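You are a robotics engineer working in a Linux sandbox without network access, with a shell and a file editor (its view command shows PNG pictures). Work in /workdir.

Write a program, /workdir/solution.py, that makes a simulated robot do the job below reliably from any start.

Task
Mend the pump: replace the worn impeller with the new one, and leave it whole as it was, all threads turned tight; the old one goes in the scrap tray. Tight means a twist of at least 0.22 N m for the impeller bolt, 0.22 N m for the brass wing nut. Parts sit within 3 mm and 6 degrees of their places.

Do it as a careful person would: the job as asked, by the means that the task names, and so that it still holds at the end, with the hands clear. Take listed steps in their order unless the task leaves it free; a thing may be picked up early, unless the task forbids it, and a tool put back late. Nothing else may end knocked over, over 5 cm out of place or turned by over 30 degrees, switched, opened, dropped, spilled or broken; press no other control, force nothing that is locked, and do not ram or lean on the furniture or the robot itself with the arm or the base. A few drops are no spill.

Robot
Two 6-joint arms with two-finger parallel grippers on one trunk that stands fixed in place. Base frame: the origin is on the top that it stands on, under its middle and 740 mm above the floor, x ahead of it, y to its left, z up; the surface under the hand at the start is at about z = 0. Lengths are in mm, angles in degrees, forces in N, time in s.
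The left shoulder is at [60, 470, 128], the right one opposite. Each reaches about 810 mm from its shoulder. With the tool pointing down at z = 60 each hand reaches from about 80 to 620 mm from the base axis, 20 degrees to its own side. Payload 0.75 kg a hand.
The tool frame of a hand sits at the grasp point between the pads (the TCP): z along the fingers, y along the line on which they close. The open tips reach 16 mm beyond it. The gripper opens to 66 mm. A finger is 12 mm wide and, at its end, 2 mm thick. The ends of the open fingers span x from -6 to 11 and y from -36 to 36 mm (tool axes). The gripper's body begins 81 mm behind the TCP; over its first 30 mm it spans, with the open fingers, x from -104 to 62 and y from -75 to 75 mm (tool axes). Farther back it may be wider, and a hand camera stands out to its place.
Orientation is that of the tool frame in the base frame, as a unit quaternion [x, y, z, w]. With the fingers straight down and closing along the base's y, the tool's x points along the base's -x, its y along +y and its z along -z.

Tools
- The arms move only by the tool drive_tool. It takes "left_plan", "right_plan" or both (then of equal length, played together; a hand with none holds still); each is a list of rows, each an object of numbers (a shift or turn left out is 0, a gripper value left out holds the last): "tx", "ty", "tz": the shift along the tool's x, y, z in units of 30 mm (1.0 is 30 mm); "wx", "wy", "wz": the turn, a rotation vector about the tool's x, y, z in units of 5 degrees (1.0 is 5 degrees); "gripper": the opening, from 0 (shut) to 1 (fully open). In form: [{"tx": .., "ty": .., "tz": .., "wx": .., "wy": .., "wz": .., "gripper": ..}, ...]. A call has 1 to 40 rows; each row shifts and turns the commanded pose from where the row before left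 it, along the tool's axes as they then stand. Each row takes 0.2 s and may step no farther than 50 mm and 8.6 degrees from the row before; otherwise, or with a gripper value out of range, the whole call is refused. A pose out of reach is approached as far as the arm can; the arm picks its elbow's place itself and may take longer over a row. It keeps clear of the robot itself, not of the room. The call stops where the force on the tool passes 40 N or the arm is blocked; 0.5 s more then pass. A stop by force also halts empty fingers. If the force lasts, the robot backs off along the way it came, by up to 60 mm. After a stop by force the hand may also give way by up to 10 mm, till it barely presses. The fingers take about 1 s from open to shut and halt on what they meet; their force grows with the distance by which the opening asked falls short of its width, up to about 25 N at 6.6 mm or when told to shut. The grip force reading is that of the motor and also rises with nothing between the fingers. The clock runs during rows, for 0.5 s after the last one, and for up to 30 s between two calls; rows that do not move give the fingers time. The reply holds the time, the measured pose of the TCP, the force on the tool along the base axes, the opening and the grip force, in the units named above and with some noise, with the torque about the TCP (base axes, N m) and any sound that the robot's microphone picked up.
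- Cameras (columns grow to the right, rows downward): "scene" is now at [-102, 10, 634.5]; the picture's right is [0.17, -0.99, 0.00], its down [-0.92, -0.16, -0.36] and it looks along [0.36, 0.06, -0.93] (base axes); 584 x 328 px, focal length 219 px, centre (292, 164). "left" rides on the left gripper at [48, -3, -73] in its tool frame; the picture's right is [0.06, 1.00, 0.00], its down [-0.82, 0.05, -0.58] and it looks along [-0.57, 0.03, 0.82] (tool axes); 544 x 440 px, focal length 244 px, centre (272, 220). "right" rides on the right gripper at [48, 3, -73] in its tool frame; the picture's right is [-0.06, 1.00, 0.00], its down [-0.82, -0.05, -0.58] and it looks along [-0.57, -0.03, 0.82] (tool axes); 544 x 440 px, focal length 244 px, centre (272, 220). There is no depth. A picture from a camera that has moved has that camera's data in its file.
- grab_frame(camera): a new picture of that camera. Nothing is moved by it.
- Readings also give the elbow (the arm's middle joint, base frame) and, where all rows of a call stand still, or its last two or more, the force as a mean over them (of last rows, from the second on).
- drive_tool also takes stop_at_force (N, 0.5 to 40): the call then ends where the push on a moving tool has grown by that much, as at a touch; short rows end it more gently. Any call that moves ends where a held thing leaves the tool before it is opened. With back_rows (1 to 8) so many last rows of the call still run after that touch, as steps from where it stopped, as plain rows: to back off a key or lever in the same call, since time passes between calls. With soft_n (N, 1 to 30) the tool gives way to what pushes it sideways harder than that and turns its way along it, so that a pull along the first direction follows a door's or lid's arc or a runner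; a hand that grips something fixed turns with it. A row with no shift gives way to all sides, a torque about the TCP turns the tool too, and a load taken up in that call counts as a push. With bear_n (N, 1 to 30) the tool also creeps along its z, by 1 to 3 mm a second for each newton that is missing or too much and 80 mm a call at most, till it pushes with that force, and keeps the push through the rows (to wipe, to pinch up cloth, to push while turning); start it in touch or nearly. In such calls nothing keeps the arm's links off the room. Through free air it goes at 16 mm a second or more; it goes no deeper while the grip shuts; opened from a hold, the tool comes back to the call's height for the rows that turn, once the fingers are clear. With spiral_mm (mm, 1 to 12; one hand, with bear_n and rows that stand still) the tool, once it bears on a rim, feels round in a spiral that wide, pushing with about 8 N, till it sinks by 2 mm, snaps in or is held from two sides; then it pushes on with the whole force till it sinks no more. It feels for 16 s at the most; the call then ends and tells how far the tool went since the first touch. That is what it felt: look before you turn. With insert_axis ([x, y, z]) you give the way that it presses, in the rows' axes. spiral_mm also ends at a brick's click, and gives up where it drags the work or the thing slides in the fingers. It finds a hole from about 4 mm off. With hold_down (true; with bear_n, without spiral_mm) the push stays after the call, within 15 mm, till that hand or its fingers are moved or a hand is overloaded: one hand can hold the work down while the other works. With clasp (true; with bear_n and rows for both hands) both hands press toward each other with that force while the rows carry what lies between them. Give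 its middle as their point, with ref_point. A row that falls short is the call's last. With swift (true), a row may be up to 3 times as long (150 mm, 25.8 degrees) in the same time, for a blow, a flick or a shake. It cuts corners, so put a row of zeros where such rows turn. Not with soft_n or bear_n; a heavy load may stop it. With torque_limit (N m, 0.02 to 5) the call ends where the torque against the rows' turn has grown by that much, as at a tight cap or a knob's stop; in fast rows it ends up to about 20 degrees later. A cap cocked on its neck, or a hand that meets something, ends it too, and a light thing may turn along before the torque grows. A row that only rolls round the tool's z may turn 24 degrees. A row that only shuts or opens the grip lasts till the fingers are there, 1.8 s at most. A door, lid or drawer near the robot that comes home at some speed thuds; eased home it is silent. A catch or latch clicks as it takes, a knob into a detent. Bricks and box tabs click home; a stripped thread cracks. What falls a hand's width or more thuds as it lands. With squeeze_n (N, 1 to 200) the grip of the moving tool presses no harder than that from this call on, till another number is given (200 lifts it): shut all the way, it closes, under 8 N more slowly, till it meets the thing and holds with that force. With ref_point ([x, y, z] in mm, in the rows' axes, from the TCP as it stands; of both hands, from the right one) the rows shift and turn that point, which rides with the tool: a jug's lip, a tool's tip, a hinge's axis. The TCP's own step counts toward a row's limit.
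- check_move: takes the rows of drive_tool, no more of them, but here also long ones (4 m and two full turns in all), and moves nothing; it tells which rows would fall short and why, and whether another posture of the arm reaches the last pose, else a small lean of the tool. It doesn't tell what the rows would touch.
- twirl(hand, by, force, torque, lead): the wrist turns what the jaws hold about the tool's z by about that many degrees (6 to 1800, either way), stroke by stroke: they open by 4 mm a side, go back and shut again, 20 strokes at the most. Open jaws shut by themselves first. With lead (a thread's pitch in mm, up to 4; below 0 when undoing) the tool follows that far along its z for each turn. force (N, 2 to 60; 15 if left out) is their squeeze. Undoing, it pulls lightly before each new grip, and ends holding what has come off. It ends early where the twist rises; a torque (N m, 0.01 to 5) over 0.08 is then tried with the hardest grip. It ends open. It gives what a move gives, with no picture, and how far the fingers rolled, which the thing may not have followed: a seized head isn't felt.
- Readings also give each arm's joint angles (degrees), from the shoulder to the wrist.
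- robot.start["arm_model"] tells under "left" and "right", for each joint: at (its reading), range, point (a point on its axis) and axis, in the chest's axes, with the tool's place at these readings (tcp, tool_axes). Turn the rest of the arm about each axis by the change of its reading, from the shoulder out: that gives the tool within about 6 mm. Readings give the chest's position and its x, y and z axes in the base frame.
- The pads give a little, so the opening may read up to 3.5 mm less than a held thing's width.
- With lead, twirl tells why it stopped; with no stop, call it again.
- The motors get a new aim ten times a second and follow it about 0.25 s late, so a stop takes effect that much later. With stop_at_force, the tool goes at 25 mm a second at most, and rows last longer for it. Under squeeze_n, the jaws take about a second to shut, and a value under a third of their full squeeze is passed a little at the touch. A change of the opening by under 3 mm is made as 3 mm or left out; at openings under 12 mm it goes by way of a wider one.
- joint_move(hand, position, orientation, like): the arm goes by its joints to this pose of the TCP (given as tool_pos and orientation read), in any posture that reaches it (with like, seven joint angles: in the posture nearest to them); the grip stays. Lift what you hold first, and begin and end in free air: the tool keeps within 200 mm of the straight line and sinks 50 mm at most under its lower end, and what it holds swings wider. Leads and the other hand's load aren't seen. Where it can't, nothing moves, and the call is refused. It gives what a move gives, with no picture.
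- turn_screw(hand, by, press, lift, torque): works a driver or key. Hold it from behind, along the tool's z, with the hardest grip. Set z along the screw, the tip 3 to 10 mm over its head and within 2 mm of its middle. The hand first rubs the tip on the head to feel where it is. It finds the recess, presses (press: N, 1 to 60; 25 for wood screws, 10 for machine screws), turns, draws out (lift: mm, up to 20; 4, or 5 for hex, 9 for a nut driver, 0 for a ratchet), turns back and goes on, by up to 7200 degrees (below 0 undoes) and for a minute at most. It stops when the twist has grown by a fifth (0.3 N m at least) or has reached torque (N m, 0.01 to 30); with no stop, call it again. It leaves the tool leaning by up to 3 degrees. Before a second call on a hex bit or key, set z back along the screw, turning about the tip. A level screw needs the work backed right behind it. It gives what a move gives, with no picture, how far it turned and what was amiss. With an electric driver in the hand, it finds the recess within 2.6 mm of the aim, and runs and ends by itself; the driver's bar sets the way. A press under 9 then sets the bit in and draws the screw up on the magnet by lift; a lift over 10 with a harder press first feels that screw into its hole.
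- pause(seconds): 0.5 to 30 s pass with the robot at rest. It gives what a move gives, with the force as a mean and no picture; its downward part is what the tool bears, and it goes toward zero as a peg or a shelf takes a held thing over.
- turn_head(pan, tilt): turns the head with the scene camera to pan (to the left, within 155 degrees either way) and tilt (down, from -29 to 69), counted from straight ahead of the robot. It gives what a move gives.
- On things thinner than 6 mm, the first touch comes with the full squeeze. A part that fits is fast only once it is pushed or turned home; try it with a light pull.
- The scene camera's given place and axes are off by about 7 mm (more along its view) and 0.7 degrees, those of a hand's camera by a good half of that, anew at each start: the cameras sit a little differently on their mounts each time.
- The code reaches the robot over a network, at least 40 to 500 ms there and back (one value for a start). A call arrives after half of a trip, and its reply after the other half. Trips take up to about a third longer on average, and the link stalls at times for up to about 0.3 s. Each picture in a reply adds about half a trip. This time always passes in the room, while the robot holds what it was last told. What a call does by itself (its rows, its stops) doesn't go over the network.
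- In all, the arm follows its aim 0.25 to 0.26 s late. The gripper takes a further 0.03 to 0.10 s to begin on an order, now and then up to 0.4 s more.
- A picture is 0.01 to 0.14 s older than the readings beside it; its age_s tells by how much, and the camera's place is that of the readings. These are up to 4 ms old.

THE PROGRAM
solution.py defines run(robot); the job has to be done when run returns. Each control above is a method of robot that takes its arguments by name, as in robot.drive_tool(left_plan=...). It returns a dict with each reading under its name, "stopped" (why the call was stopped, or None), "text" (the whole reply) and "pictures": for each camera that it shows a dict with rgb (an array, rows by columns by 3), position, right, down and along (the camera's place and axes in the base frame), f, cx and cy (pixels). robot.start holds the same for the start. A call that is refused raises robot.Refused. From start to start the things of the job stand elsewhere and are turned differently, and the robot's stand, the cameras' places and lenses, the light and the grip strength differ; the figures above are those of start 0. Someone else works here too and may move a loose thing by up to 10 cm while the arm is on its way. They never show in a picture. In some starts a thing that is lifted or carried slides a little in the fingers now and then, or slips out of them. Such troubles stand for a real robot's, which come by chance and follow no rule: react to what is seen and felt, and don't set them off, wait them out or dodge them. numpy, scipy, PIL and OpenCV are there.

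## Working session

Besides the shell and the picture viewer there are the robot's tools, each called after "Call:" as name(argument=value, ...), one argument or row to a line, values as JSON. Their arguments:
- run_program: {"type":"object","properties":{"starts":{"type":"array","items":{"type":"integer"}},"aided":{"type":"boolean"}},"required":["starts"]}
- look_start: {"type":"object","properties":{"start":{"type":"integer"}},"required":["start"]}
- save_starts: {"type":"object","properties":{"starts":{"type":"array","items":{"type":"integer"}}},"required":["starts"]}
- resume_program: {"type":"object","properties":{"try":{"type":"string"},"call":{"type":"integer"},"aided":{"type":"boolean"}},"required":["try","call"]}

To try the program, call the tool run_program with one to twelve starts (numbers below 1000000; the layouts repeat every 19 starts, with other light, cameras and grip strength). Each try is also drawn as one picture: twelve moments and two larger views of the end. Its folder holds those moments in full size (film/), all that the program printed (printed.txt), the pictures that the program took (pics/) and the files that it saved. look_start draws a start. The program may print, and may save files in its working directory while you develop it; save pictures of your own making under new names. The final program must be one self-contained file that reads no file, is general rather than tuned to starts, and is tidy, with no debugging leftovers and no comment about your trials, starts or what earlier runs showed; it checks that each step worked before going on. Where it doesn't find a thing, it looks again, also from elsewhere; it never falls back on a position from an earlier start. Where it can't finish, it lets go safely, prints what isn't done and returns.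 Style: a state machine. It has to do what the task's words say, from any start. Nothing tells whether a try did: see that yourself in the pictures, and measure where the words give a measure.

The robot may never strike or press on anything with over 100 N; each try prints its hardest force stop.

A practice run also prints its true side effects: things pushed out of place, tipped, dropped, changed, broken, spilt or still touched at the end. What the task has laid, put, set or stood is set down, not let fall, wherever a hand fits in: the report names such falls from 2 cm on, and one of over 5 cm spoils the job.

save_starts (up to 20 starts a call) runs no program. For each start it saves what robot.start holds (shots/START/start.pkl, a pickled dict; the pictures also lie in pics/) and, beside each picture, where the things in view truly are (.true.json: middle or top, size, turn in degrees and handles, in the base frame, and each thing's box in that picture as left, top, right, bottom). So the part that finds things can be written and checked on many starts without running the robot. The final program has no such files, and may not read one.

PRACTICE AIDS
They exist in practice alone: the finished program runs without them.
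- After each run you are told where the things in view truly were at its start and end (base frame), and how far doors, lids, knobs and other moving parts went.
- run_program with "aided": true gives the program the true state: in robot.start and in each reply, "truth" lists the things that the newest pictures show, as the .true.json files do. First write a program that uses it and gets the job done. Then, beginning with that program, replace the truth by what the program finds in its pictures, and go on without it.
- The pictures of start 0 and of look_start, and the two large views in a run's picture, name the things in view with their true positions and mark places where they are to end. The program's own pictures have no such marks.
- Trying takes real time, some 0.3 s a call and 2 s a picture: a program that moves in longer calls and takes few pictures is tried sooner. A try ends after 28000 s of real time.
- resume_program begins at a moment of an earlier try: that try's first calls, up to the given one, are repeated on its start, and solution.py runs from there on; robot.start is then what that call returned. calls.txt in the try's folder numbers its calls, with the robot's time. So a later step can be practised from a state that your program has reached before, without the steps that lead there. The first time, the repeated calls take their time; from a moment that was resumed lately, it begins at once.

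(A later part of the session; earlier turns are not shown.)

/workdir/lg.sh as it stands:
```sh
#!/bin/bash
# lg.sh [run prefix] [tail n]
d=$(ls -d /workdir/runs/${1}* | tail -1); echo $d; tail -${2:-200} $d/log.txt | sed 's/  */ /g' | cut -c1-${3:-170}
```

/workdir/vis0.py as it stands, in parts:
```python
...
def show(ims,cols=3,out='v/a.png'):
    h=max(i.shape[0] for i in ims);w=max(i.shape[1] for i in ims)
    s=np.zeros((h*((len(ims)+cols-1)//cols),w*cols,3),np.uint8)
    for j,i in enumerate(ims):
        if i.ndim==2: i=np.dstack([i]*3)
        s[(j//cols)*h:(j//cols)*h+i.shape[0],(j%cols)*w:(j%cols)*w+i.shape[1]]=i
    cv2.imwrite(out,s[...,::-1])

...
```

```bash
cd /workdir; ./lg.sh ""
```

```text
/workdir/runs/046_start14
== start_bolt call 691 t 940.8
 see impeller bolt [195.95 50.22 165.13] 47 1.2 d [ 0.59 1.38 -0.03] 1.32
 glide 23 5.5 17.5 [[-0.0, 0.1, -0.4, -0.4, -0.3], [0.4, 0.5, 0.4, 0.4, 0.4], [1.6, 0.8, -0.1, -0.1, -0.1]]
 screw 0 -0.03 18.4 [-0. -0.39 3.25] [-0.5 3.7 10.3] [([190.0, 50.0, 125.0], 128.0, 0)]
 glide 13 5.8 4.2 [[-1.1, -1.5, -0.8, -0.6, -0.3], [0.6, 0.5, 0.4, 0.3, 0.3], [-4.8, -4.3, -2.1, -1.0, -0.3]]
 screw 1 0.04 18.5 [-0.98 -1.45 4.1 ] [-2.7 6.6 -2.9] [([190.0, 50.0, 125.0], -51.0, 0)]
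 glide 4 4.9 4.9 [[0.7, 0.7, 0.7, 0.8], [-1.8, -1.4, -0.6, -0.5], [1.1, 1.1, 0.8, 0.3]]
 screw 2 -0.05 18.5 [-0.19 -0.86 2.89] [-0.2 -2.1 1. ] [([190.0, 50.0, 124.0], 129.0, 0)]
 screw 3 -0.03 18.5 [-0.77 -1.45 2.8 ] [-2.1 0.7 0.1] [([190.0, 50.0, 124.0], -51.0, 0)]
 screw 4 -0.02 18.5 [-1.26 -1.94 3.19] [-1.1 -3.9 0.3] [([190.0, 50.0, 123.0], 128.0, 0)]
 screw 5 -0.03 18.5 [-0.87 -1.33 3.68] [-1.3 3.2 0.1] [([190.0, 50.0, 123.0], -51.0, 0)]
 screw 6 -0.06 18.5 [-1.08 -1.64 4.2 ] [ 2.8 -12.3 4.2] [([190.0, 50.0, 122.0], 129.0, 0)]
 screw 7 -0.02 18.5 [-1.29 -1.93 4.37] [-1.1 -2.7 0.8] [([190.0, 50.0, 122.0], -51.0, 0)]
 screw 8 -0.04 18.5 [-1.19 -1.84 4.78] [-2.1 -5. 0.8] [([190.0, 50.0, 121.0], 129.0, 0)]
 glide 7 3.9 3.9 [[-0.0, 0.4, 0.8, 1.5, 1.2], [0.3, 0.3, 0.3, 0.5, 0.4], [1.6, 1.6, 1.5, 1.3, -0.0]]
 STOP stopped in row 3 (left hand): the torque grew by the amount asked; the commanded pose is now the measured one
 screw 9 0.05 18.5 [ 0.21 -0.53 3.29] [ 0. -0.8 1.3] [([190.0, 50.0, 121.0], 118.0, 0)]
== take_key call 786 t 1078.7
 best -0.57 -1
 see hex key [ 267.29 -185.01 4.41] -1 1.5 d [-0.57 -0.29 1.07] 1.29
 see hex key [ 267.12 -184.96 4.71] -1 1.4 d [-0.17 0.06 0.31] 1.28
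 glide 13 5.8 4.3 [[0.3, 0.5, -0.8, -0.9, -0.3], [-0.4, -0.4, -0.6, -0.6, 0.2], [4.2, 3.3, 1.6, 1.3, -0.9]]
 glide 21 8.55 8.2 [[-0.8, 0.1, 0.3, 0.5, -0.4], [0.3, 0.3, 0.5, 0.5, 0.3], [-11.6, -8.4, -6.0, -2.5, 0.9]]
 see hex key [ 259.14 -183.17 95.24] -1 4.0 d [-5.2 0.39 0.25] 2.22
== tighten_bolt call 826 t 1116.7
 glide 7 7.8 7.0 [[-0.3, -0.3, 0.2, 0.6, -0.5], [-0.8, -0.8, -0.9, -0.6, 0.5], [12.0, 7.8, 3.0, 1.5, -2.3]]
 see impeller bolt [190.53 55.85 130.98] 90 0.0 d [-2.18 5.44 -0.02] 1.53
 see impeller bolt [186.36 52.34 131. ] 90 0.0 d [-6.34 1.94 0. ] 0.59
end call 837 t 1136.4
```

```bash
cd /workdir; ls runs/046_start14/v runs/044_start14/v | tr '\n' ' '; cat > zoom.py <<'E'
import sys; from off import *
from vis0 import show
# zoom.py run:n ...  -> crop round the last fit in the overlay picture
ims=[]
for a in sys.argv[1:]:
    run,n=a.split(':')[:2]; h=int((a.split(':')+[80])[2]); im=cv2.imread(glob.glob(f'runs/{run}*/v/{int(n):04d}.jpg')[0])[...,::-1]
    m=((im[...,1]>200)&(im[...,0]<90))|((im[...,0]>220)&(im[...,1]<50)&(im[...,2]<50)); y,x=np.nonzero(m); c=[int(np.median(y)),int(np.median(x))] if len(y) else [440,544]
    im=np.pad(im,((h,h),(h,h),(0,0)))[c[0]:c[0]+2*h,c[1]:c[1]+2*h][::-1,::-1]; ims.append(cv2.resize(im,(320,320),interpolation=cv2.INTER_CUBIC))
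show(ims,min(4,len(ims)))
E
python3 zoom.py 046:836 046:837 046:693 044:353 044:354 044:460 044:462 044:410
```

```text
runs/044_start14/v: 0305.jpg 0307.jpg 0341.jpg 0350.jpg 0351.jpg 0410.jpg 0411.jpg 0456.jpg 0460.jpg 0462.jpg 0556.jpg 0558.jpg 0579.jpg raw0302.pkl raw0341.pkl raw0408.pkl raw0457.pkl raw0552.pkl raw0594.pkl  runs/046_start14/v: 0693.jpg 0789.jpg 0791.jpg 0826.jpg 0836.jpg 0837.jpg raw0691.pkl raw0786.pkl raw0826.pkl raw0837.pkl Traceback (most recent call last):
  File "/workdir/zoom.py", line 6, in <module>
    run,n=a.split(':')[:2]; h=int((a.split(':')+[80])[2]); im=cv2.imread(glob.glob(f'runs/{run}*/v/{int(n):04d}.jpg')[0])[...,::-1]
                                                                         ~~~~~~~~~~~~~~~~~~~~~~~~~~~~~~~~~~~~~~~~~~~~^^^
IndexError: list index out of range
```

```bash
cd /workdir; python3 zoom.py 046:836:70 046:837:70 046:693:70 044:350:70 044:351:70 044:460:70 044:462:70 044:411:70
```

```text
(no output)
```

View /workdir/v/a.png

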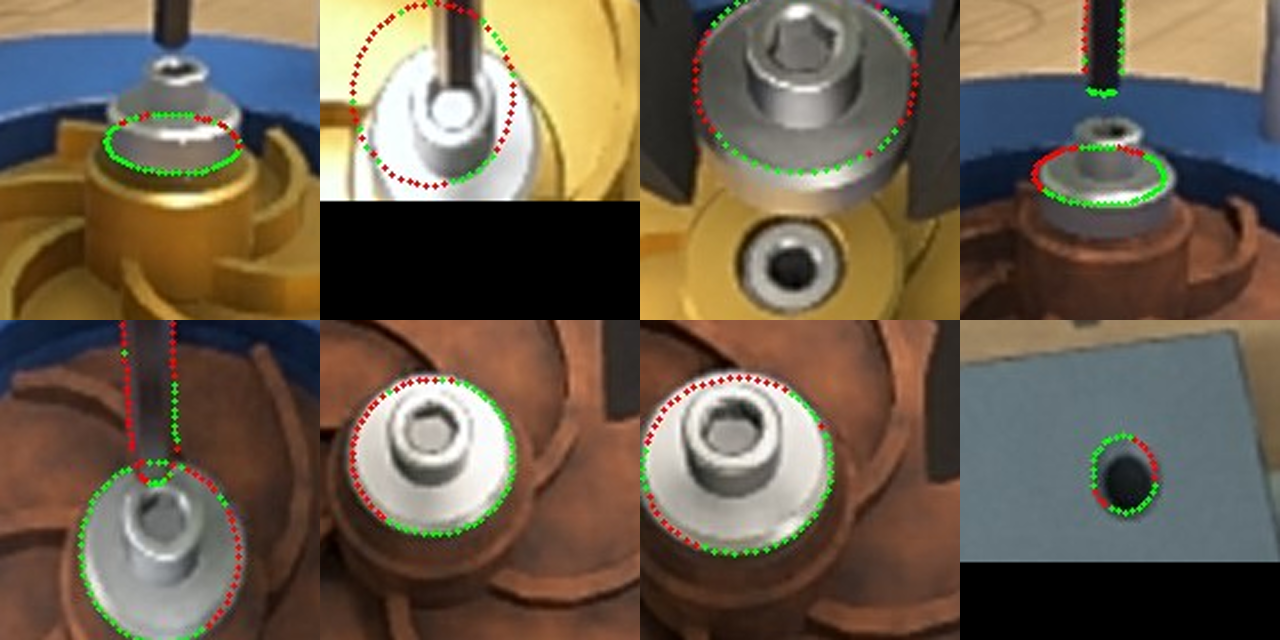

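```bash
cd /workdir && wc -l src/*.py && cat src/a_geometry.py && cat mk.sh lg.sh harness.py off.py zoom.py
```

```text
  183 src/a_geometry.py
  191 src/b_view.py
  287 src/c_arm.py
  125 src/d_parts.py
  502 src/e_job.py
 1288 total
"""Mends the pump: opens it, swaps the worn impeller for the new one and closes it again.

Lengths are in mm, angles in degrees, forces in N and torques in N m, all in the base frame unless said otherwise.
"""
import cv2
import numpy as np
from scipy.optimize import least_squares
from scipy.spatial.transform import Rotation

UP = np.array([0.0, 0.0, 1.0])
DOWN = np.diag([-1.0, 1.0, -1.0])


class Trouble(Exception):
    """A step did not work out."""


def note(*a): pass  # DEV


def require(condition, complaint):
    if not condition:
        raise Trouble(complaint)


# ---------------------------------------------------------------- geometry


def rot(vector):
    return Rotation.from_rotvec(vector, degrees=True).as_matrix()


def rotvec(matrix):
    return Rotation.from_matrix(matrix).as_rotvec(degrees=True)


def pose(position=(0, 0, 0), turn=None):
    T = np.eye(4)
    T[:3, 3] = position
    if turn is not None:
        T[:3, :3] = turn
    return T


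def shift(x=0.0, y=0.0, z=0.0):
    return pose((x, y, z))


def spin(angle):
    return pose(turn=rot(UP * angle))


def inverse(T):
    return pose(-T[:3, :3].T @ T[:3, 3], T[:3, :3].T)


def apply(T, points):
    return np.asarray(points, float) @ T[:3, :3].T + T[:3, 3]


def gap(A, B):
    """Shift and rotation vector, in the outer axes, that take pose A to pose B."""
    return np.r_[B[:3, 3] - A[:3, 3], rotvec(B[:3, :3] @ A[:3, :3].T)]


def nudge(T, step):
    return pose(T[:3, 3] + step[:3], rot(step[3:]) @ T[:3, :3])


def wrap(angle, period=360.0):
    return (angle + period / 2) % period - period / 2


def bearing(vector):
    return np.degrees(np.arctan2(vector[1], vector[0]))


def heading(angle):
    return rot(UP * angle)[:, 0]


def apart(a, b):
    """The level distance between places."""
    return np.linalg.norm(np.asarray(a)[..., :2] - np.asarray(b)[..., :2], axis=-1)


def tilt(T):
    return np.degrees(np.arccos(np.clip(T[2, 2], -1, 1)))


def upright(position, yaw):
    return pose(position) @ spin(yaw)


def levelled(T):
    return upright(T[:3, 3], bearing(T[:3, 0]))


def at_height(T, z):
    return shift(z=z - T[2, 3]) @ T


def hand(position, yaw, lean=0.0):
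    """The hand pointing down and, by the lean, forward in the direction yaw."""
    return pose(position, rot(UP * yaw) @ DOWN @ rot([0, -lean, 0]))


def as_rows(step):
    """A step in the tool's axes, as rows for drive_tool that are short enough."""
    turn = rotvec(step[:3, :3])
    count = int(max(np.linalg.norm(step[:3, 3]) / 48, np.linalg.norm(turn) / 8.4)) + 1
    parts = [rot(-turn * k / count) @ step[:3, 3] / count for k in range(count)]
    names = ("tx", "ty", "tz", "wx", "wy", "wz")
    return [dict(zip(names, map(float, np.r_[part / 30, turn / count / 5]))) for part in parts]


# ---------------------------------------------------------------- shapes
# An outline is an array of edge points: place, tangent, outward direction and polarity
# (+1: brighter outside, -1: darker outside, 0: either). A solid is a list of convex point clouds.


def circle(radius, z, count, centre=(0, 0), polarity=0):
    a = (np.arange(count) + 0.5) * 2 * np.pi / count
    out = np.stack([np.cos(a), np.sin(a), np.zeros(count)], 1)
    return np.hstack([out * radius + [*centre, z], np.cross(UP, out), out, np.full((count, 1), polarity)])


def segment(a, b, count, out, polarity=0):
    a, b = np.array(a, float), np.array(b, float)
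    t = (np.arange(count)[:, None] + 0.5) / count
    rest = np.r_[(b - a) / np.linalg.norm(b - a), out, polarity]
    return np.hstack([a + t * (b - a), np.tile(rest, (count, 1))])


def cylinder(radius, bottom, top, chamfer=0.0):
    rings = ((radius - chamfer, bottom), (radius, bottom + chamfer), (radius, top - chamfer), (radius - chamfer, top))
    return np.vstack([circle(r, z, 24)[:, :3] for r, z in rings])


def rounded_box(size, radius, z):
    ball = np.vstack([circle(np.cos(a), np.sin(a), 16)[:, :3] for a in np.radians([-80, -55, -30, -8, 8, 30, 55, 80])])
    return np.sign(ball) * (np.array(size) / 2 - radius) + radius * ball + UP * z


def finger_outline(opening):
    parts, y = [], opening / 2
    for s in (1, -1):
        parts += [segment((1, s * (y + 0.15), 15.3), (7.8, s * (y + 0.2), 15.5), 14, (0, -s, 1), 1),
                  segment((-1.2, s * (y + 0.25), 13.4), (-10.78, s * (y + 2.81), -14), 24, (-1, -s, 0), 1),
                  segment((9.7, s * (y + 2.08), 13.55), (13.34, s * (y + 9.65), -4), 24, (1, 0, 0), 1)]
    return np.vstack(parts)


def finger_solid(opening):
    finger = np.array([(-25, 6, -55), (-1.2, 0, 13.4), (1, 0, 15.6), (8, 0, 15.6), (9.9, 2, 13.6),
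                       (13.5, 9.7, -4), (21, 25, -38), (-25, 70, -55)]) + [0, opening / 2, 0]
    return [finger, finger * [1, -1, 1]]


# Origins: the strainer's top face, the housing's top face, the impeller's and the nut's underside,
# the bolt's top and the key's tip. The studs, the wings and the key's handle lie along x.
HOLES = np.array([radius * heading(360 * k / count) for radius, count in ((26.42, 12), (37.58, 18), (48.8, 22))
                  for k in range(count) if count != 22 or k % 11])
STRAINER = np.vstack([circle(82, 0, 120, polarity=1)] + [circle(2.75, 0, 8, hole[:2], 1) for hole in HOLES])
HOUSING = np.vstack([circle(84, 0, 120), circle(46.4, 0, 80)])
IMPELLER = np.vstack([circle(40, 3, 80), circle(13, 19.5, 40), circle(6.2, 20, 20, polarity=1)])
COLLAR = circle(9.8, -6.7, 60)
KEY_HOLE = circle(4.4, 0, 30, polarity=1)
KEY_SHAFT = np.vstack([segment((0, s * 2.7, 50), (0, s * 2.7, 2), 30, (0, s, 0), 1) for s in (1, -1)]
                      + [circle(2.4, 0.2, 40, polarity=1)[np.r_[:6, 34:40]]])
KEY_HANDLE = [rounded_box((78, 15, 20), 4.7, 106.5), cylinder(4.5, 87, 98)]
WING = np.array([(x, y, z) for x, z in ((6, 2), (6, 12), (13, 24), (17, 24), (19.5, 20), (19.5, 15)) for y in (-2, 2)])
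NUT = [cylinder(8, 0, 12, 0.8), WING, WING * [-1, 1, 1]]

STRAINER_TOP = 142.0    # heights above the bench
HOUSING_TOP = 108.0
IMPELLER_SEAT = 98.0
BOLT_TOP = 131.0
BLOCK_TOP = 40.0
KEY_TIP = 4.0
TRAY_FLOOR = 4.0
STUD = 62.0             # from the pump's axis
POLE = np.array([0.0, 0.0, 35.0, 700.0])    # the trunk: x, y, radius, top
#!/bin/bash
# mk.sh [python kwargs for harness.start]
cd /workdir; cat src/[a-e]_*.py > core.py
cat > solution.py <<F
import sys; sys.path.insert(0,'/workdir')
import harness
def run(robot): harness.start(robot,$1)
F
python3 -c "import core"
#!/bin/bash
# lg.sh [run prefix] [tail n]
d=$(ls -d /workdir/runs/${1}* | tail -1); echo $d; tail -${2:-200} $d/log.txt | sed 's/  */ /g' | cut -c1-${3:-170}
"""dev harness: logs, checkpoints, annotated views"""
import sys, os, pickle, traceback, numpy as np, cv2
import core
np.set_printoptions(precision=2, suppress=True, linewidth=220)
def start(robot, resume=None, until=None, patch=None, truth=False, state=None):
    LOG=open('log.txt','w'); views=[]; J=[None]
    def note(*a): print(*[round(float(x),2) if isinstance(x,(float,np.floating)) else x for x in a],file=LOG,flush=True)
    core.note=note
    call0=core.Link.call
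    def call(self,name,**k):
        r=call0(self,name,**k); self.calls=getattr(self,'calls',0)+1
        for l in r['text'].split('\n'):
            if 'sound' in l or 'heard' in l or 'microphone' in l: note('   SOUND',l[:150])
        return r
    core.Link.call=call
    init0=core.View.__init__
    def init(self,*a,**k):
        init0(self,*a,**k)
        if J[0] is not None: self.n=J[0].link.calls; self.truth=J[0].link.reading.get('truth'); views.append(self)
    core.View.__init__=init
    def flush():
        os.makedirs('v',exist_ok=True)
        for v in views:
            if not hasattr(v,'fits') and not hasattr(v,'matched'): continue
            im=cv2.resize(v.rgb,None,fx=2,fy=2,interpolation=cv2.INTER_CUBIC).copy()
            last={}
            for o,T,ok in getattr(v,'fits',[]): last[len(o)]=(o,T,ok)
            for o,T,ok in last.values():
                for u,k in zip(v.trace(o,T)[1],ok):
                    if abs(u).max()<5000: cv2.circle(im,(int(u[0]*2),int(u[1]*2)),1,(0,255,0) if k else (255,0,0),-1)
            if hasattr(v,'matched'):
                for P in v.matched[0]: cv2.polylines(im,[cv2.convexHull((v.project(core.apply(v.matched[1],P))*2).clip(-5000,5000).astype(np.int32))],True,(0,255,255),1)
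            cv2.imwrite(f'v/{v.n:04d}.jpg',im[...,::-1],[1,88])
        pickle.dump({v.n:(cv2.imencode('.png',v.rgb)[1],v.camera,v.focal,v.centre,v.wood,np.packbits(v.clear>.5),v.truth) for v in views},open(f'v/raw{J[0].link.calls:04d}.pkl','wb'))
        views.clear()
    class Stop(Exception): pass
    def checkpoint(self,st):
        flush(); l=self.link; r,l.robot=l.robot,None; rd=l.reading; l.reading={k:v for k,v in rd.items() if k!='pictures'}
        pickle.dump((self,st.__name__),open(f'cp{l.calls:04d}_{st.__name__}.pkl','wb')); l.robot,l.reading=r,rd
        note('==',st.__name__,'call',l.calls,'t',rd['t'])
        if st.__name__==until and l.calls>first: raise Stop()
    core.Job.checkpoint=checkpoint
    def tr(self,part):
        if not truth: return ''
        r=self.link.call('grab_frame',camera=part.arm.side if part is not self.bolt or self.key.held is None else 'right')
        nm=part.name.split()[-1]; ts=[t for t in r.get('truth',[]) if t['name'].endswith(nm) and 'centre' in t]
        ts.sort(key=lambda t:core.apart(t['centre'],part.pose[:3,3]))
        return [(t['centre'],t['yaw'],t['tilt']) for t in ts[:1]]
    core.Job.truth=tr
    if resume:
        job,name=pickle.load(open('/workdir/runs/'+resume,'rb')); job.link.robot=robot; job.link.reading.update(robot.start)
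    else:
        job=core.Job(robot); name='look_over_bench'; job.link.calls=0
    J[0]=job; first=job.link.calls
    try:
        if patch: patch(job,note)
        if state!='none': job.run(getattr(job,state or name))
    except Stop: pass
    except Exception: traceback.print_exc(limit=-4,file=sys.stdout)
    flush(); note('end call',job.link.calls,'t',job.link.reading['t'])
import pickle,numpy as np
from core import *
np.set_printoptions(precision=1,suppress=True,linewidth=200)
class Fake:
    def __init__(s,n): s.start=pickle.load(open(f'/workdir/shots/{n}/start.pkl','rb'))
def arms(n=14):
    l=Link(Fake(n)); return Arm(l,'left'),Arm(l,'right')
import glob,cv2
def raw(run):
    out={}
    for f in sorted(glob.glob(f'/workdir/runs/{run}*/v/raw*.pkl')): out.update(pickle.load(open(f,'rb')))
    return out
def mkview(r):
    rgb=cv2.imdecode(r[0],1); v=View(dict(rgb=rgb,f=r[2],cx=r[3][0],cy=r[3][1]),r[1],r[4]); v.clear=np.unpackbits(r[5])[:v.clear.size].reshape(v.clear.shape).astype(np.float32); v.truth=r[6]; return v
import sys; from off import *
from vis0 import show
# zoom.py run:n ...  -> crop round the last fit in the overlay picture
ims=[]
for a in sys.argv[1:]:
    run,n=a.split(':')[:2]; h=int((a.split(':')+[80])[2]); im=cv2.imread(glob.glob(f'runs/{run}*/v/{int(n):04d}.jpg')[0])[...,::-1]
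    m=((im[...,1]>200)&(im[...,0]<90))|((im[...,0]>220)&(im[...,1]<50)&(im[...,2]<50)); y,x=np.nonzero(m); c=[int(np.median(y)),int(np.median(x))] if len(y) else [440,544]
    im=np.pad(im,((h,h),(h,h),(0,0)))[c[0]:c[0]+2*h,c[1]:c[1]+2*h][::-1,::-1]; ims.append(cv2.resize(im,(320,320),interpolation=cv2.INTER_CUBIC))
show(ims,min(4,len(ims)))
```

```bash
cd /workdir && cat src/b_view.py
```

```text
# ---------------------------------------------------------------- pictures


def camera_pose(picture):
    u, _, vt = np.linalg.svd(np.array([picture["right"], picture["down"], picture["along"]], float).T)
    return pose(picture["position"], u @ vt)


def level_grid(x_range, y_range, z, cell):
    x, y = np.meshgrid(np.arange(*x_range, cell), np.arange(*y_range, cell), indexing="ij")
    return np.dstack([x, y, np.full(x.shape, float(z))])


class View:
    """A picture with its camera's pose. Colours are judged against that of the wooden bench."""

    def __init__(self, picture, camera, wood=None):
        self.rgb = picture["rgb"]  # DEV
        self.camera = camera
        self.focal = picture["f"]
        self.centre = np.array([picture["cx"], picture["cy"]])
        self.log = cv2.GaussianBlur(np.log(picture["rgb"].astype(np.float32) + 12), (0, 0), 0.7)
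        self.clear = np.pad(np.ones(np.array(self.log.shape[:2]) - 6, np.float32), 3)
        tint = np.dstack([self.log.mean(2), self.log[..., 0] - self.log[..., 1], self.log[..., 1] - self.log[..., 2]])
        if wood is None:
            bench = self.sample(tint, self.project(level_grid((0, 400), (-350, 350), 0, 8))).reshape(-1, 3)
            wood = np.median(bench[bench[:, 2] >= np.median(bench[:, 2]) - 0.1], 0)
        self.wood = wood
        self.light, self.red, self.yellow = np.moveaxis(tint - wood, 2, 0)

    def colour(self, name):
        """How far each pixel has the named colour, from 0 to 1."""
        margin = {"brass": lambda: np.minimum(self.yellow - 0.22, 0.35 - self.red),
                  "yellow": lambda: self.yellow - 0.7,
                  "red": lambda: np.minimum(self.red - 0.6, 0.1 - self.yellow),
                  "rust": lambda: np.minimum(self.red - 0.2, 0.6 - self.red + np.minimum(self.yellow + 0.05, 0)),
                  "grey": lambda: np.minimum(-0.12 - self.light, 0.18 - np.hypot(self.red + 0.17, self.yellow + 0.27)),
                  "paper": lambda: np.minimum(self.light - 0.05, -0.08 - self.red),
                  "wood": lambda: 0.14 - np.hypot(1.4 * self.red, self.yellow)}[name]()
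        return np.clip(0.5 + margin / 0.15, 0, 1).astype(np.float32)

    def project(self, points):
        p = apply(inverse(self.camera), points)
        return self.centre + self.focal * p[..., :2] / np.maximum(p[..., 2:], 1)

    @staticmethod
    def sample(image, pixels):
        uv = (pixels.reshape(-1, pixels.shape[-2], 2) - 0.5).astype(np.float32)
        values = cv2.remap(image, uv, None, cv2.INTER_LINEAR, borderMode=cv2.BORDER_REPLICATE)
        return values.reshape(pixels.shape[:-1] + image.shape[2:])

    def chart(self, colour, grid):
        """A colour's mask laid out on a level grid."""
        return self.sample(self.colour(colour) * self.clear, self.project(grid))

    def locate(self, colour, centre, span, radius, cell=2.0):
        """The fullest round patch of a colour at the height of centre: its middle, filled share and long axis."""
        size = span + radius
        grid = level_grid(centre[0] + np.array([-size, size]), centre[1] + np.array([-size, size]), centre[2], cell)
        mask = self.chart(colour, grid)
        ticks = np.arange(-1.5 * radius // cell, 1.5 * radius // cell + 2) * cell
        distance = np.hypot(*np.meshgrid(ticks, ticks)) / radius
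        disc = (distance < 1) / np.sum(distance < 1)
        score = cv2.filter2D(mask, -1, disc - 0.5 * disc.max() * ((distance > 1.2) & (distance < 1.5)),
                             borderType=cv2.BORDER_CONSTANT)
        middle = grid.reshape(-1, 3)[np.argmax(score - (apart(grid, centre) > span))]
        for _ in range(3):
            weight = (mask * (apart(grid, middle) < 1.1 * radius)).ravel() + 1e-9
            middle = np.average(grid.reshape(-1, 3), 0, weight)
        axis = np.linalg.eigh(np.cov(grid.reshape(-1, 3).T, aweights=weight))[1][:, -1]
        return upright(middle, bearing(axis)), weight.sum() * cell ** 2 / (np.pi * radius ** 2)

    def paint(self, solid, T, corner, size, fine=4):
        """A solid's silhouette in a window of the picture."""
        canvas = np.zeros((size[1] * fine, size[0] * fine), np.uint8)
        for piece in solid:
            uv = np.clip(((self.project(apply(T, piece)) - corner) * fine - 0.5) * 16, -1e6, 1e6)
            cv2.fillConvexPoly(canvas, cv2.convexHull(uv.round().astype(np.int32)), 255, cv2.LINE_8, 4)
        return cv2.resize(canvas, tuple(map(int, size)), interpolation=cv2.INTER_AREA).astype(np.float32) / 255

    def hide(self, solid, T):
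        covered = self.paint(solid, T, np.zeros(2), self.clear.shape[::-1], 1)
        self.clear = self.clear * (1 - cv2.dilate(covered, np.ones((3, 3))))

    def match(self, solid, colour, guesses, slack):
        """Fits a solid's silhouette to a colour, from the best of the guesses. Gives its pose and the overlap."""
        uv = self.project(np.vstack([apply(T, np.vstack(solid)) for T in guesses]))
        limit = np.array(self.clear.shape[::-1])
        corner = np.clip(uv.min(0) - 14, 0, limit - 8).astype(int)
        size = np.clip(uv.max(0) + 14, corner + 8, limit).astype(int) - corner
        window = np.s_[corner[1]:corner[1] + size[1], corner[0]:corner[0] + size[0]]
        mask, clear = self.colour(colour)[window], self.clear[window]
        rims = cv2.findContours((mask > 0.5).astype(np.uint8), cv2.RETR_EXTERNAL, cv2.CHAIN_APPROX_SIMPLE)[0]
        mask = np.maximum(mask, cv2.erode(cv2.drawContours(np.zeros(mask.shape, np.uint8), rims, -1, 1, -1), None))

        def misfit(T, blur, fine=4):
            return cv2.GaussianBlur((self.paint(solid, T, corner, size, fine) - mask) * clear, (0, 0), blur).ravel()

        T = prior = min(guesses, key=lambda guess: np.sum(misfit(guess, 2, 1) ** 2))
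        stiffness = np.diag(0.5 / np.asarray(slack, float) ** 2)
        for blur in (4, 4, 3, 2, 2, 1.2, 1.2, 1.2):
            J = np.array([(misfit(nudge(T, e), blur) - misfit(nudge(T, -e), blur)) / (2 * e.sum())
                          for e in np.diag([0.3, 0.3, 0.3, 1, 1, 1])])
            T = nudge(T, np.linalg.solve(J @ J.T + stiffness, stiffness @ gap(T, prior) - J @ misfit(T, blur)))
        drawn = self.paint(solid, T, corner, size)
        nearby = clear * cv2.dilate(drawn, np.ones((13, 13)))
        self.matched = (solid, T)  # DEV
        return T, np.sum(np.minimum(drawn, mask) * clear) / max(np.sum(np.maximum(drawn, mask) * nearby), 30)

    def trace(self, outline, T):
        """The outline's points in space and in the picture, and their outward normals there."""
        points = apply(T, outline[:, :3])
        uv = self.project(points)
        along, out = (self.project(points + 0.05 * outline[:, k:k + 3] @ T[:3, :3].T) - uv for k in (3, 6))
        normal = along[:, ::-1] * [1, -1] / (np.linalg.norm(along, axis=1, keepdims=True) + 1e-12)
        return points, uv, normal * np.where((normal * out).sum(1) < 0, -1, 1)[:, None]

    def facing(self, outline, T):
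        """The outline of a round thing, turned about its axis so that its x points at the camera."""
        turn = rot(UP * bearing(apply(inverse(T), self.camera[:3, 3])))
        return np.hstack([(outline[:, :9].reshape(-1, 3) @ turn.T).reshape(-1, 9), outline[:, 9:]])

    def edges(self, uv, normal, polarity, reach):
        """How far along each normal the likeliest edge lies, and whether there is one."""
        s = np.arange(-reach - 1, reach + 1.01, 0.5)
        values = self.sample(self.log, uv[:, None] + normal[:, None] * s[:, None])
        step, s = values[:, 2:] - values[:, :-2], s[1:-1]
        strength = np.where(polarity[:, None] != 0, polarity[:, None] * step.mean(2), np.sqrt((step ** 2).mean(2)))
        inner = strength[:, 1:-1]
        peak = (inner >= strength[:, 2:]) & (inner > strength[:, :-2])
        k = np.argmax(peak * inner * np.exp(-0.5 * (s[1:-1] / reach) ** 2), 1) + 1
        i = np.arange(len(uv))
        a, b, c = strength[i, k - 1], strength[i, k], strength[i, k + 1]
        return s[k] + 0.25 * (a - c) / np.minimum(a - 2 * b + c, -1e-6), peak[i, k - 1] & (b > 0.03)

    @staticmethod
    def slide(rate, guesses, span, step):
        """Slides each guessed pose over a grid of level shifts; gives the one that is rated best."""
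        grid = level_grid((-span, span + 0.01), (-span, span + 0.01), 0, step).reshape(-1, 1, 3)
        scores = np.array([rate(T, grid) for T in guesses])
        guess, cell = np.unravel_index(scores.argmax(), scores.shape)
        return pose(grid[cell, 0]) @ guesses[guess]

    def search(self, outline, guesses, span, step):
        """The pose near the guesses at which an outline lies best on edges."""
        smooth = cv2.GaussianBlur(self.log, (0, 0), 1.0)
        slopes = [cv2.Sobel(smooth, cv2.CV_32F, *d) / 8 * self.clear[..., None] for d in ((1, 0), (0, 1))]

        def rate(T, shifts):
            points, _, normal = self.trace(outline, T)
            uv = self.project(points + shifts)
            rise = sum(self.sample(slope, uv) * normal[:, k:k + 1] for k, slope in enumerate(slopes))
            rise = np.where(outline[:, 9] != 0, rise.mean(2) * outline[:, 9], np.sqrt((rise ** 2).mean(2)))
            return np.clip(rise, -0.1, 0.1).mean(1)

        return self.slide(rate, guesses, span, step)

    def search_holes(self, holes, guesses, span, step):
        """The pose near the guesses at which a pattern of holes lies best on small dark spots."""
        dark = cv2.morphologyEx(self.light, cv2.MORPH_BLACKHAT, np.ones((15, 15)))
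        dark = cv2.GaussianBlur(np.minimum(dark, 0.6) * self.clear, (0, 0), 1.5)
        return self.slide(lambda T, shifts: self.sample(dark, self.project(apply(T, holes) + shifts)).mean(1),
                          guesses, span, step)

    def measure(self, outline, T, reach):
        """For each point of an outline: its shift per unit of motion, its way to an edge, and if it is found and seen."""
        points, uv, normal = self.trace(outline, T)
        offset, found = self.edges(uv, normal, outline[:, 9], reach)
        motions = [np.tile(e, (len(uv), 1)) for e in np.eye(3)]
        motions += [np.radians(np.cross(e, points - T[:3, 3])) for e in np.eye(3)]
        J = np.array([((self.project(points + 0.01 * m) - uv) * normal).sum(1) * 100 for m in motions]).T
        return J, offset, found, self.sample(self.clear, uv) > 0.99


def fit(sights, T, slack, reaches=(4, 3, 2, 2, 1.5, 1.5)):
    """Draws a thing's outline onto the edges in each (view, outline). Gives its pose and the share that matches."""
    prior, stiffness = T, np.diag(0.5 / np.asarray(slack, float) ** 2)
    for reach in reaches:
        J, offset, found, seen = map(np.concatenate, zip(*[view.measure(edge, T, reach) for view, edge in sights]))
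        step = np.zeros(6)
        for _ in range(6):
            weight = found * seen / (1 + ((offset - J @ step) * 4 / reach) ** 2) ** 2
            step = np.linalg.solve(J.T @ (J * weight[:, None]) + stiffness,
                                   J.T @ (weight * offset) + stiffness @ gap(T, prior))
        T = nudge(T, step)
    matched = found & seen & (abs(offset - J @ step) < 0.7)
    k = 0  # DEV
    for view, edge in sights: view.__dict__.setdefault('fits', []).append((edge, T, matched[k:k + len(edge)])); k += len(edge)  # DEV
    return T, matched.sum() / max(seen.sum(), 0.25 * len(seen))
```

```bash
cd /workdir && cat src/c_arm.py
```

```text
# ---------------------------------------------------------------- the robot


class Link:
    """The robot and its latest readings."""

    def __init__(self, robot):
        self.robot = robot
        self.reading = dict(robot.start)

    def call(self, name, **arguments):
        try:
            reply = getattr(self.robot, name)(**arguments)
        except self.robot.Refused as refusal:
            raise Trouble(f"{name} was refused: {refusal}")
        self.reading.update(reply)
        return reply

    def picture(self, camera):
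        return self.call("grab_frame", camera=camera)["pictures"][camera]


class Arm:
    """One arm. Its poses are corrected for the joints' zero errors, its moves for their stiction."""

    JOINTS = [0, 1, 3, 4, 5, 6]
    WRIST = 200.0                                               # behind the TCP
    STIFFNESS = np.array([2.5, 2.4, 4.0, 0.7, 1.5, 0.2])        # N m per degree
    PLAY = np.array([0.15, 0.9, 0.4, 0.15, 0.18, 0.25])         # how far a moving joint trails its aim
    TRUST = np.array([0.15, 0.6, 0.3, 0.3, 0.3, 0.2])           # weight of the felt against the reckoned lead
    FINE = np.array([0.06, 0.08, 0.08, 0.12, 0.12, 0.3])        # the least turn that is worth asking for
    BODY = np.array([(0, y, -96, 26) for y in (-62, -30, 0, 30, 62)]    # the gripper as balls: centre and radius
                    + [(0, s * 42, -52, 20) for s in (1, -1)] + [(3, s * 32, -18, 13) for s in (1, -1)]
                    + [(55, 0, -84, 24), (-78, 0, -135, 32), (0, 0, -150, 45), (0, 0, -200, 50)], float)

    def __init__(self, link, side):
        self.link, self.side = link, side
        self.sign = 1 if side == "left" else -1
        model = link.reading["arm_model"][side]
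        chest = pose(link.reading["chest position"], np.array(link.reading["chest axes"]).T)
        axes = np.array(model["axis"])[self.JOINTS] @ chest[:3, :3].T
        self.axes = axes / np.linalg.norm(axes, axis=1, keepdims=True)
        self.points = apply(chest, np.array(model["point"])[self.JOINTS])
        self.limits = np.array(model["range"])[self.JOINTS]
        self.zero = np.array(model["at"])[self.JOINTS]
        self.home = chest @ pose(model["tcp"], Rotation.from_matrix(np.array(model["tool_axes"]).T).as_matrix())
        self.shoulder = self.points[1]
        self.bias = np.zeros(6)
        self.aim, self.play = None, self.PLAY
        self.mount = inverse(self.reported()) @ camera_pose(link.reading["pictures"][side])
        self.wood = None

    # ---- where it is

    def read(self, name):
        return np.array(self.link.reading[f"{self.side}_{name}"])

    def opening(self):
        return float(self.read("opening"))

    def twist(self):
        """The torque with which the hand turns things anticlockwise, as seen from above."""
        return -float(self.read("ft_torque")[2])

    def reported(self):
        return pose(self.read("tool_pos"), Rotation.from_quat(self.read("orientation")).as_matrix())

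    def kinematics(self, q):
        """The tool's pose at joint angles q, and its change per degree of each joint."""
        T, axes, points = np.eye(4), [], []
        for axis, point, turn in zip(self.axes, self.points, rot(self.axes * (q - self.zero)[:, None])):
            axes.append(T[:3, :3] @ axis)
            points.append(apply(T, point))
            T = T @ pose(point - turn @ point, turn)
        T = T @ self.home
        return T, np.hstack([np.radians(np.cross(axes, T[:3, 3] - np.array(points))), axes]).T

    def angles(self):
        """The true joint angles: the rounded readings, refined by the reported pose, plus the zero errors."""
        q = self.read("joint angles")[self.JOINTS]
        T, J = self.kinematics(q)
        weighted = J.T / np.repeat([0.06, 0.04], 3) ** 2
        return q + np.linalg.solve(weighted @ J + np.eye(6) / 0.04 ** 2, weighted @ gap(T, self.reported())) + self.bias

    def tool(self):
        return self.kinematics(self.angles())[0]

    def azimuth(self, position):
        return bearing(position - self.shoulder)

    def lead(self):
        """How far each joint's aim is ahead of the joint, from the motors' torques and from what was asked."""
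        T, J = self.kinematics(self.angles())
        at_wrist = np.degrees(J[:3].T) + np.cross(J[3:].T, -self.WRIST * T[:3, 2])
        torques = np.r_[at_wrist[:3] @ self.read("contact_force") / 1000, J[3:, 3:].T @ self.read("ft_torque")]
        felt = -torques / self.STIFFNESS
        if self.aim is None:
            return felt
        reckoned = self.aim - self.angles()
        return reckoned + self.TRUST * (felt - reckoned)

    # ---- what it sees

    def view(self):
        view = View(self.link.picture(self.side), self.tool() @ self.mount, self.wood)
        view.hide(finger_solid(self.opening()), self.tool())
        return view

    def find_mount(self):
        """Finds where the hand's camera truly sits, from the open fingers over the bare bench."""
        picture = self.link.picture(self.side)
        wood = View(picture, self.tool() @ self.mount, np.zeros(3))
        between = np.s_[int(wood.centre[1]) - 100:int(wood.centre[1]) + 60, int(wood.centre[0]) - 45:int(wood.centre[0]) + 45]
        self.wood = np.array([np.median(channel[between]) for channel in (wood.light, wood.red, wood.yellow)])
        view, outline = View(picture, self.mount, self.wood), finger_outline(self.opening())
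        T = view.search(outline, [shift(z=z) for z in range(-14, 15, 2)], 12, 0.6)
        T, share = fit([(view, outline)], T, [6, 6, 6, 0.3, 0.3, 0.3])
        note('mount', self.side, gap(np.eye(4), T), share, self.wood)  # DEV
        if share > 0.6:
            self.mount = inverse(T) @ self.mount
        return share > 0.6

    # ---- where it can go

    def solve(self, target, q):
        """The joint angles near q for a pose, or None."""
        for _ in range(30):
            T, J = self.kinematics(q)
            error = gap(T, target)
            if np.abs(error).max() < 0.005:
                return q
            step = np.linalg.solve(J.T @ J + 1e-4 * np.eye(6), J.T @ error)
            q = q + step * min(1, 20 / np.abs(step).max())
        return None

    def allows(self, q, margin=1.0):
        return np.all((q - self.bias > self.limits[:, 0] + margin) & (q - self.bias < self.limits[:, 1] - margin))

    def posture(self, target):
        """The joint angles for a pose, with the elbow up, or None where the arm cannot take it."""
        azimuth = self.azimuth(target[:3, 3])
        turn = wrap(bearing(-target[:3, 0]) - azimuth)
        q = self.solve(target, np.array([-self.sign * azimuth, 10, 80, 0, 90, self.sign * turn]))
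        if q is None:
            return None
        q[5] = wrap(q[5])
        return q if self.allows(q) else None

    def clearance(self, T, obstacles):
        """How far the gripper at T keeps from upright cylinders (x, y, radius, top), and the forearm from the trunk."""
        balls = np.c_[apply(T, self.BODY[:, :3]), self.BODY[:, 3]][:, None]
        gaps = np.maximum(apart(balls, obstacles) - obstacles[:, 2], balls[..., 2] - obstacles[:, 3]) - balls[..., 3]
        forearm = np.linspace(balls[-1, 0, :3], self.shoulder, 20)
        return min(gaps.min(), apart(forearm, POLE).min() - POLE[2] - 35)

    def line(self, q, target, pace):
        """Joint angles along the straight line from q to a pose, a row apart; the wrist rolls within its range."""
        start, end = self.kinematics(q)[0], self.posture(target)
        require(end is not None, f"a place is out of the {self.side} arm's reach")
        lean = np.cross(start[:3, 2], target[:3, 2])
        size = np.linalg.norm(lean)
        lean *= np.degrees(np.arctan2(size, start[:3, 2] @ target[:3, 2])) / (size + 1e-12)
        way = np.r_[target[:3, 3] - start[:3, 3], lean]
        swing = np.linalg.norm(lean) + abs(end[5] - q[5] - end[0] + q[0])
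        count = int(np.ceil(max(np.linalg.norm(way[:3]) / pace, swing / 6.0, 1)))
        path, first = [], q
        for k in range(1, count + 1):
            q = self.solve(nudge(start, way * k / count), q)
            require(q is not None and self.allows(np.r_[q[:5], 0], -2), f"a way leads out of the {self.side} arm's reach")
            path.append(np.r_[q[:5], first[5] + (end[5] - first[5]) * k / count])
        return path

    # ---- how it moves

    def drive(self, rows, **options):
        """Plays rows. Gives whether a torque limit ended them; any other stop is a trouble."""
        stopped = self.link.call("drive_tool", **{f"{self.side}_plan": rows}, **options)["stopped"]
        if stopped:
            note('   STOP', stopped)  # DEV
            self.aim = None
            require("torque_limit" in options and "torque" in stopped, stopped)
        return bool(stopped)

    def move(self, *targets, pace=35.0, rest=0):
        """Goes through poses on straight lines, leading each joint by its stiction in the way that it is to turn."""
        path = [self.angles()]
        for target in targets:
            path += self.line(path[-1], target, pace)
        anchor, turned, lead, way = path[0].copy(), path[0].copy(), self.lead(), np.zeros(6)
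        before, rows = self.kinematics(anchor + lead - self.bias)[0], []
        for q in path[1:]:
            moving = np.abs(q - anchor) > self.FINE
            turning = moving & (np.sign(q - anchor) != way)
            way[moving], turned[turning], anchor[moving] = np.sign(q - anchor)[moving], anchor[turning], q[moving]
            lead = way * np.maximum(self.play, way * lead)
            after = self.kinematics(q + lead - self.bias)[0]
            rows += as_rows(inverse(before) @ after)
            before = after
        rows += [{}] * rest
        self.aim = None
        for k in range(0, len(rows), 40):
            self.drive(rows[k:k + 40])
        dragged = way * (self.angles() - turned) > 0.6
        self.aim = self.angles() + way * self.play
        self.play = np.where(dragged, np.clip(way * self.lead(), 0.6 * self.PLAY, 1.7 * self.PLAY), self.play)
        self.aim = np.where(dragged, self.angles() + way * self.play, path[-1] + lead)

    def travel(self, target, height):
        """Rises to a height, crosses round the trunk and comes down to a pose."""
        here = self.tool()
        way = [at_height(T, max(T[2, 3], height)) for T in (here, target)]
        line = np.linspace(way[0][:3, 3], way[1][:3, 3], 21)
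        nearest = np.argmin(apart(line, POLE))
        if 0 < nearest < 20 and apart(line[nearest], POLE) < 175:
            corner = np.r_[185 * heading(bearing(line[nearest] + [20, 0, 0]))[:2], line[nearest, 2]]
            way.insert(1, pose(corner, way[int(nearest > 10)][:3, :3]))
        self.move(*way[int(here[2, 3] >= height):], target, rest=2)

    def push(self, way):
        """Shifts the aim along the base's axes without turning it."""
        if self.aim is not None:
            self.aim = self.solve(pose(way) @ self.kinematics(self.aim)[0], self.aim)
        self.drive(as_rows(pose(self.tool()[:3, :3].T @ way)))

    def glide(self, point, goal, beyond=0.0, force=4.0, near=6.0):
        """Steers a point of the hand up or down the plumb line through goal, in steps that are shortest when near.

        Ends past goal by `beyond`, or where the hand bears with `force`. Gives how far short of goal it ended."""
        frame = rot(UP * self.azimuth(goal))
        errors, free = [(apply(self.tool(), point) - goal) @ frame], []
        way = -np.sign(errors[0][2])
        load = 0  # DEV
        while way * errors[-1][2] < beyond - 0.7 and len(errors) < 90:
            size = np.clip((-way * errors[-1][2] - near) / 3, 1, 3)
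            limit = size * np.array([0.5, 1])
            self.push(frame @ np.r_[np.clip(-0.6 * errors[-1][:2], -limit, limit), way * size])
            errors.append((apply(self.tool(), point) - goal) @ frame)
            load = -way * self.read("contact_force")[2]
            gained = [way * (errors[-1][2] - before[2]) for before in errors[::-1]]
            if gained[1] > 0.5:
                free.append(load)
            stalled = len(gained) > 2 and gained[2] < 0.5 * size
            if stalled and load > force + (np.median(free) if free else 14) or len(gained) > 12 and gained[12] < 1:
                break
        note('    glide', len(errors), np.median(free) if free else None, float(load), np.round(np.array(errors[-5:]).T, 1).tolist())  # DEV
        return -way * errors[-1][2]

    def grip(self, opening):
        self.drive([{"gripper": opening / 66}, {}])
        return self.opening()

    def roll(self, angle, pace=20.0, **options):
        """Rolls the hand about its own axis, anticlockwise as seen from above. Gives whether a torque limit ended it."""
        count = int(np.ceil(abs(angle) / pace))
        stopped = self.drive([{"wz": -angle / count / 5}] * count, **options)
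        if self.aim is not None:
            self.aim[5] = self.angles()[5] + np.sign(angle) * self.sign * self.play[5]
        return stopped


class Survey:
    """Works out the pump's place and the joints' zero errors from the hands' sightings of the pump."""

    def __init__(self, arms):
        self.arms, self.sightings = arms, []

    def add(self, arm, seen):
        """Takes in a sighting, corrects the arms and gives the pump's pose."""
        self.sightings.append((self.arms.index(arm), arm.angles() - arm.bias, inverse(arm.tool()) @ seen))
        spread = np.r_[np.tile([0.7, 0.7, 0.7, 2.5, 2.5, 2.5], 2), 50, 50, 0.7, 20]
        guess = at_height(levelled(seen), STRAINER_TOP)

        def pump_at(x):
            return nudge(guess, np.r_[x[12:15], 0, 0, x[15]])

        def misfit(x):
            errors = [gap(self.arms[k].kinematics(q + x[6 * k:6 * k + 6])[0] @ relative, pump_at(x))
                      for k, q, relative in self.sightings]
            return np.r_[(np.array(errors) / np.repeat([0.7, 0.25], 3)).ravel(), x / spread]

        x = least_squares(misfit, np.zeros(16), method="lm").x
        for k, each in enumerate(self.arms):
            each.bias, each.aim = x[6 * k:6 * k + 6], None
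        note('survey', x[:12], pump_at(x)[:3, 3], 'res', np.abs(misfit(x)[:-16]).max())  # DEV
        return pump_at(x)
```

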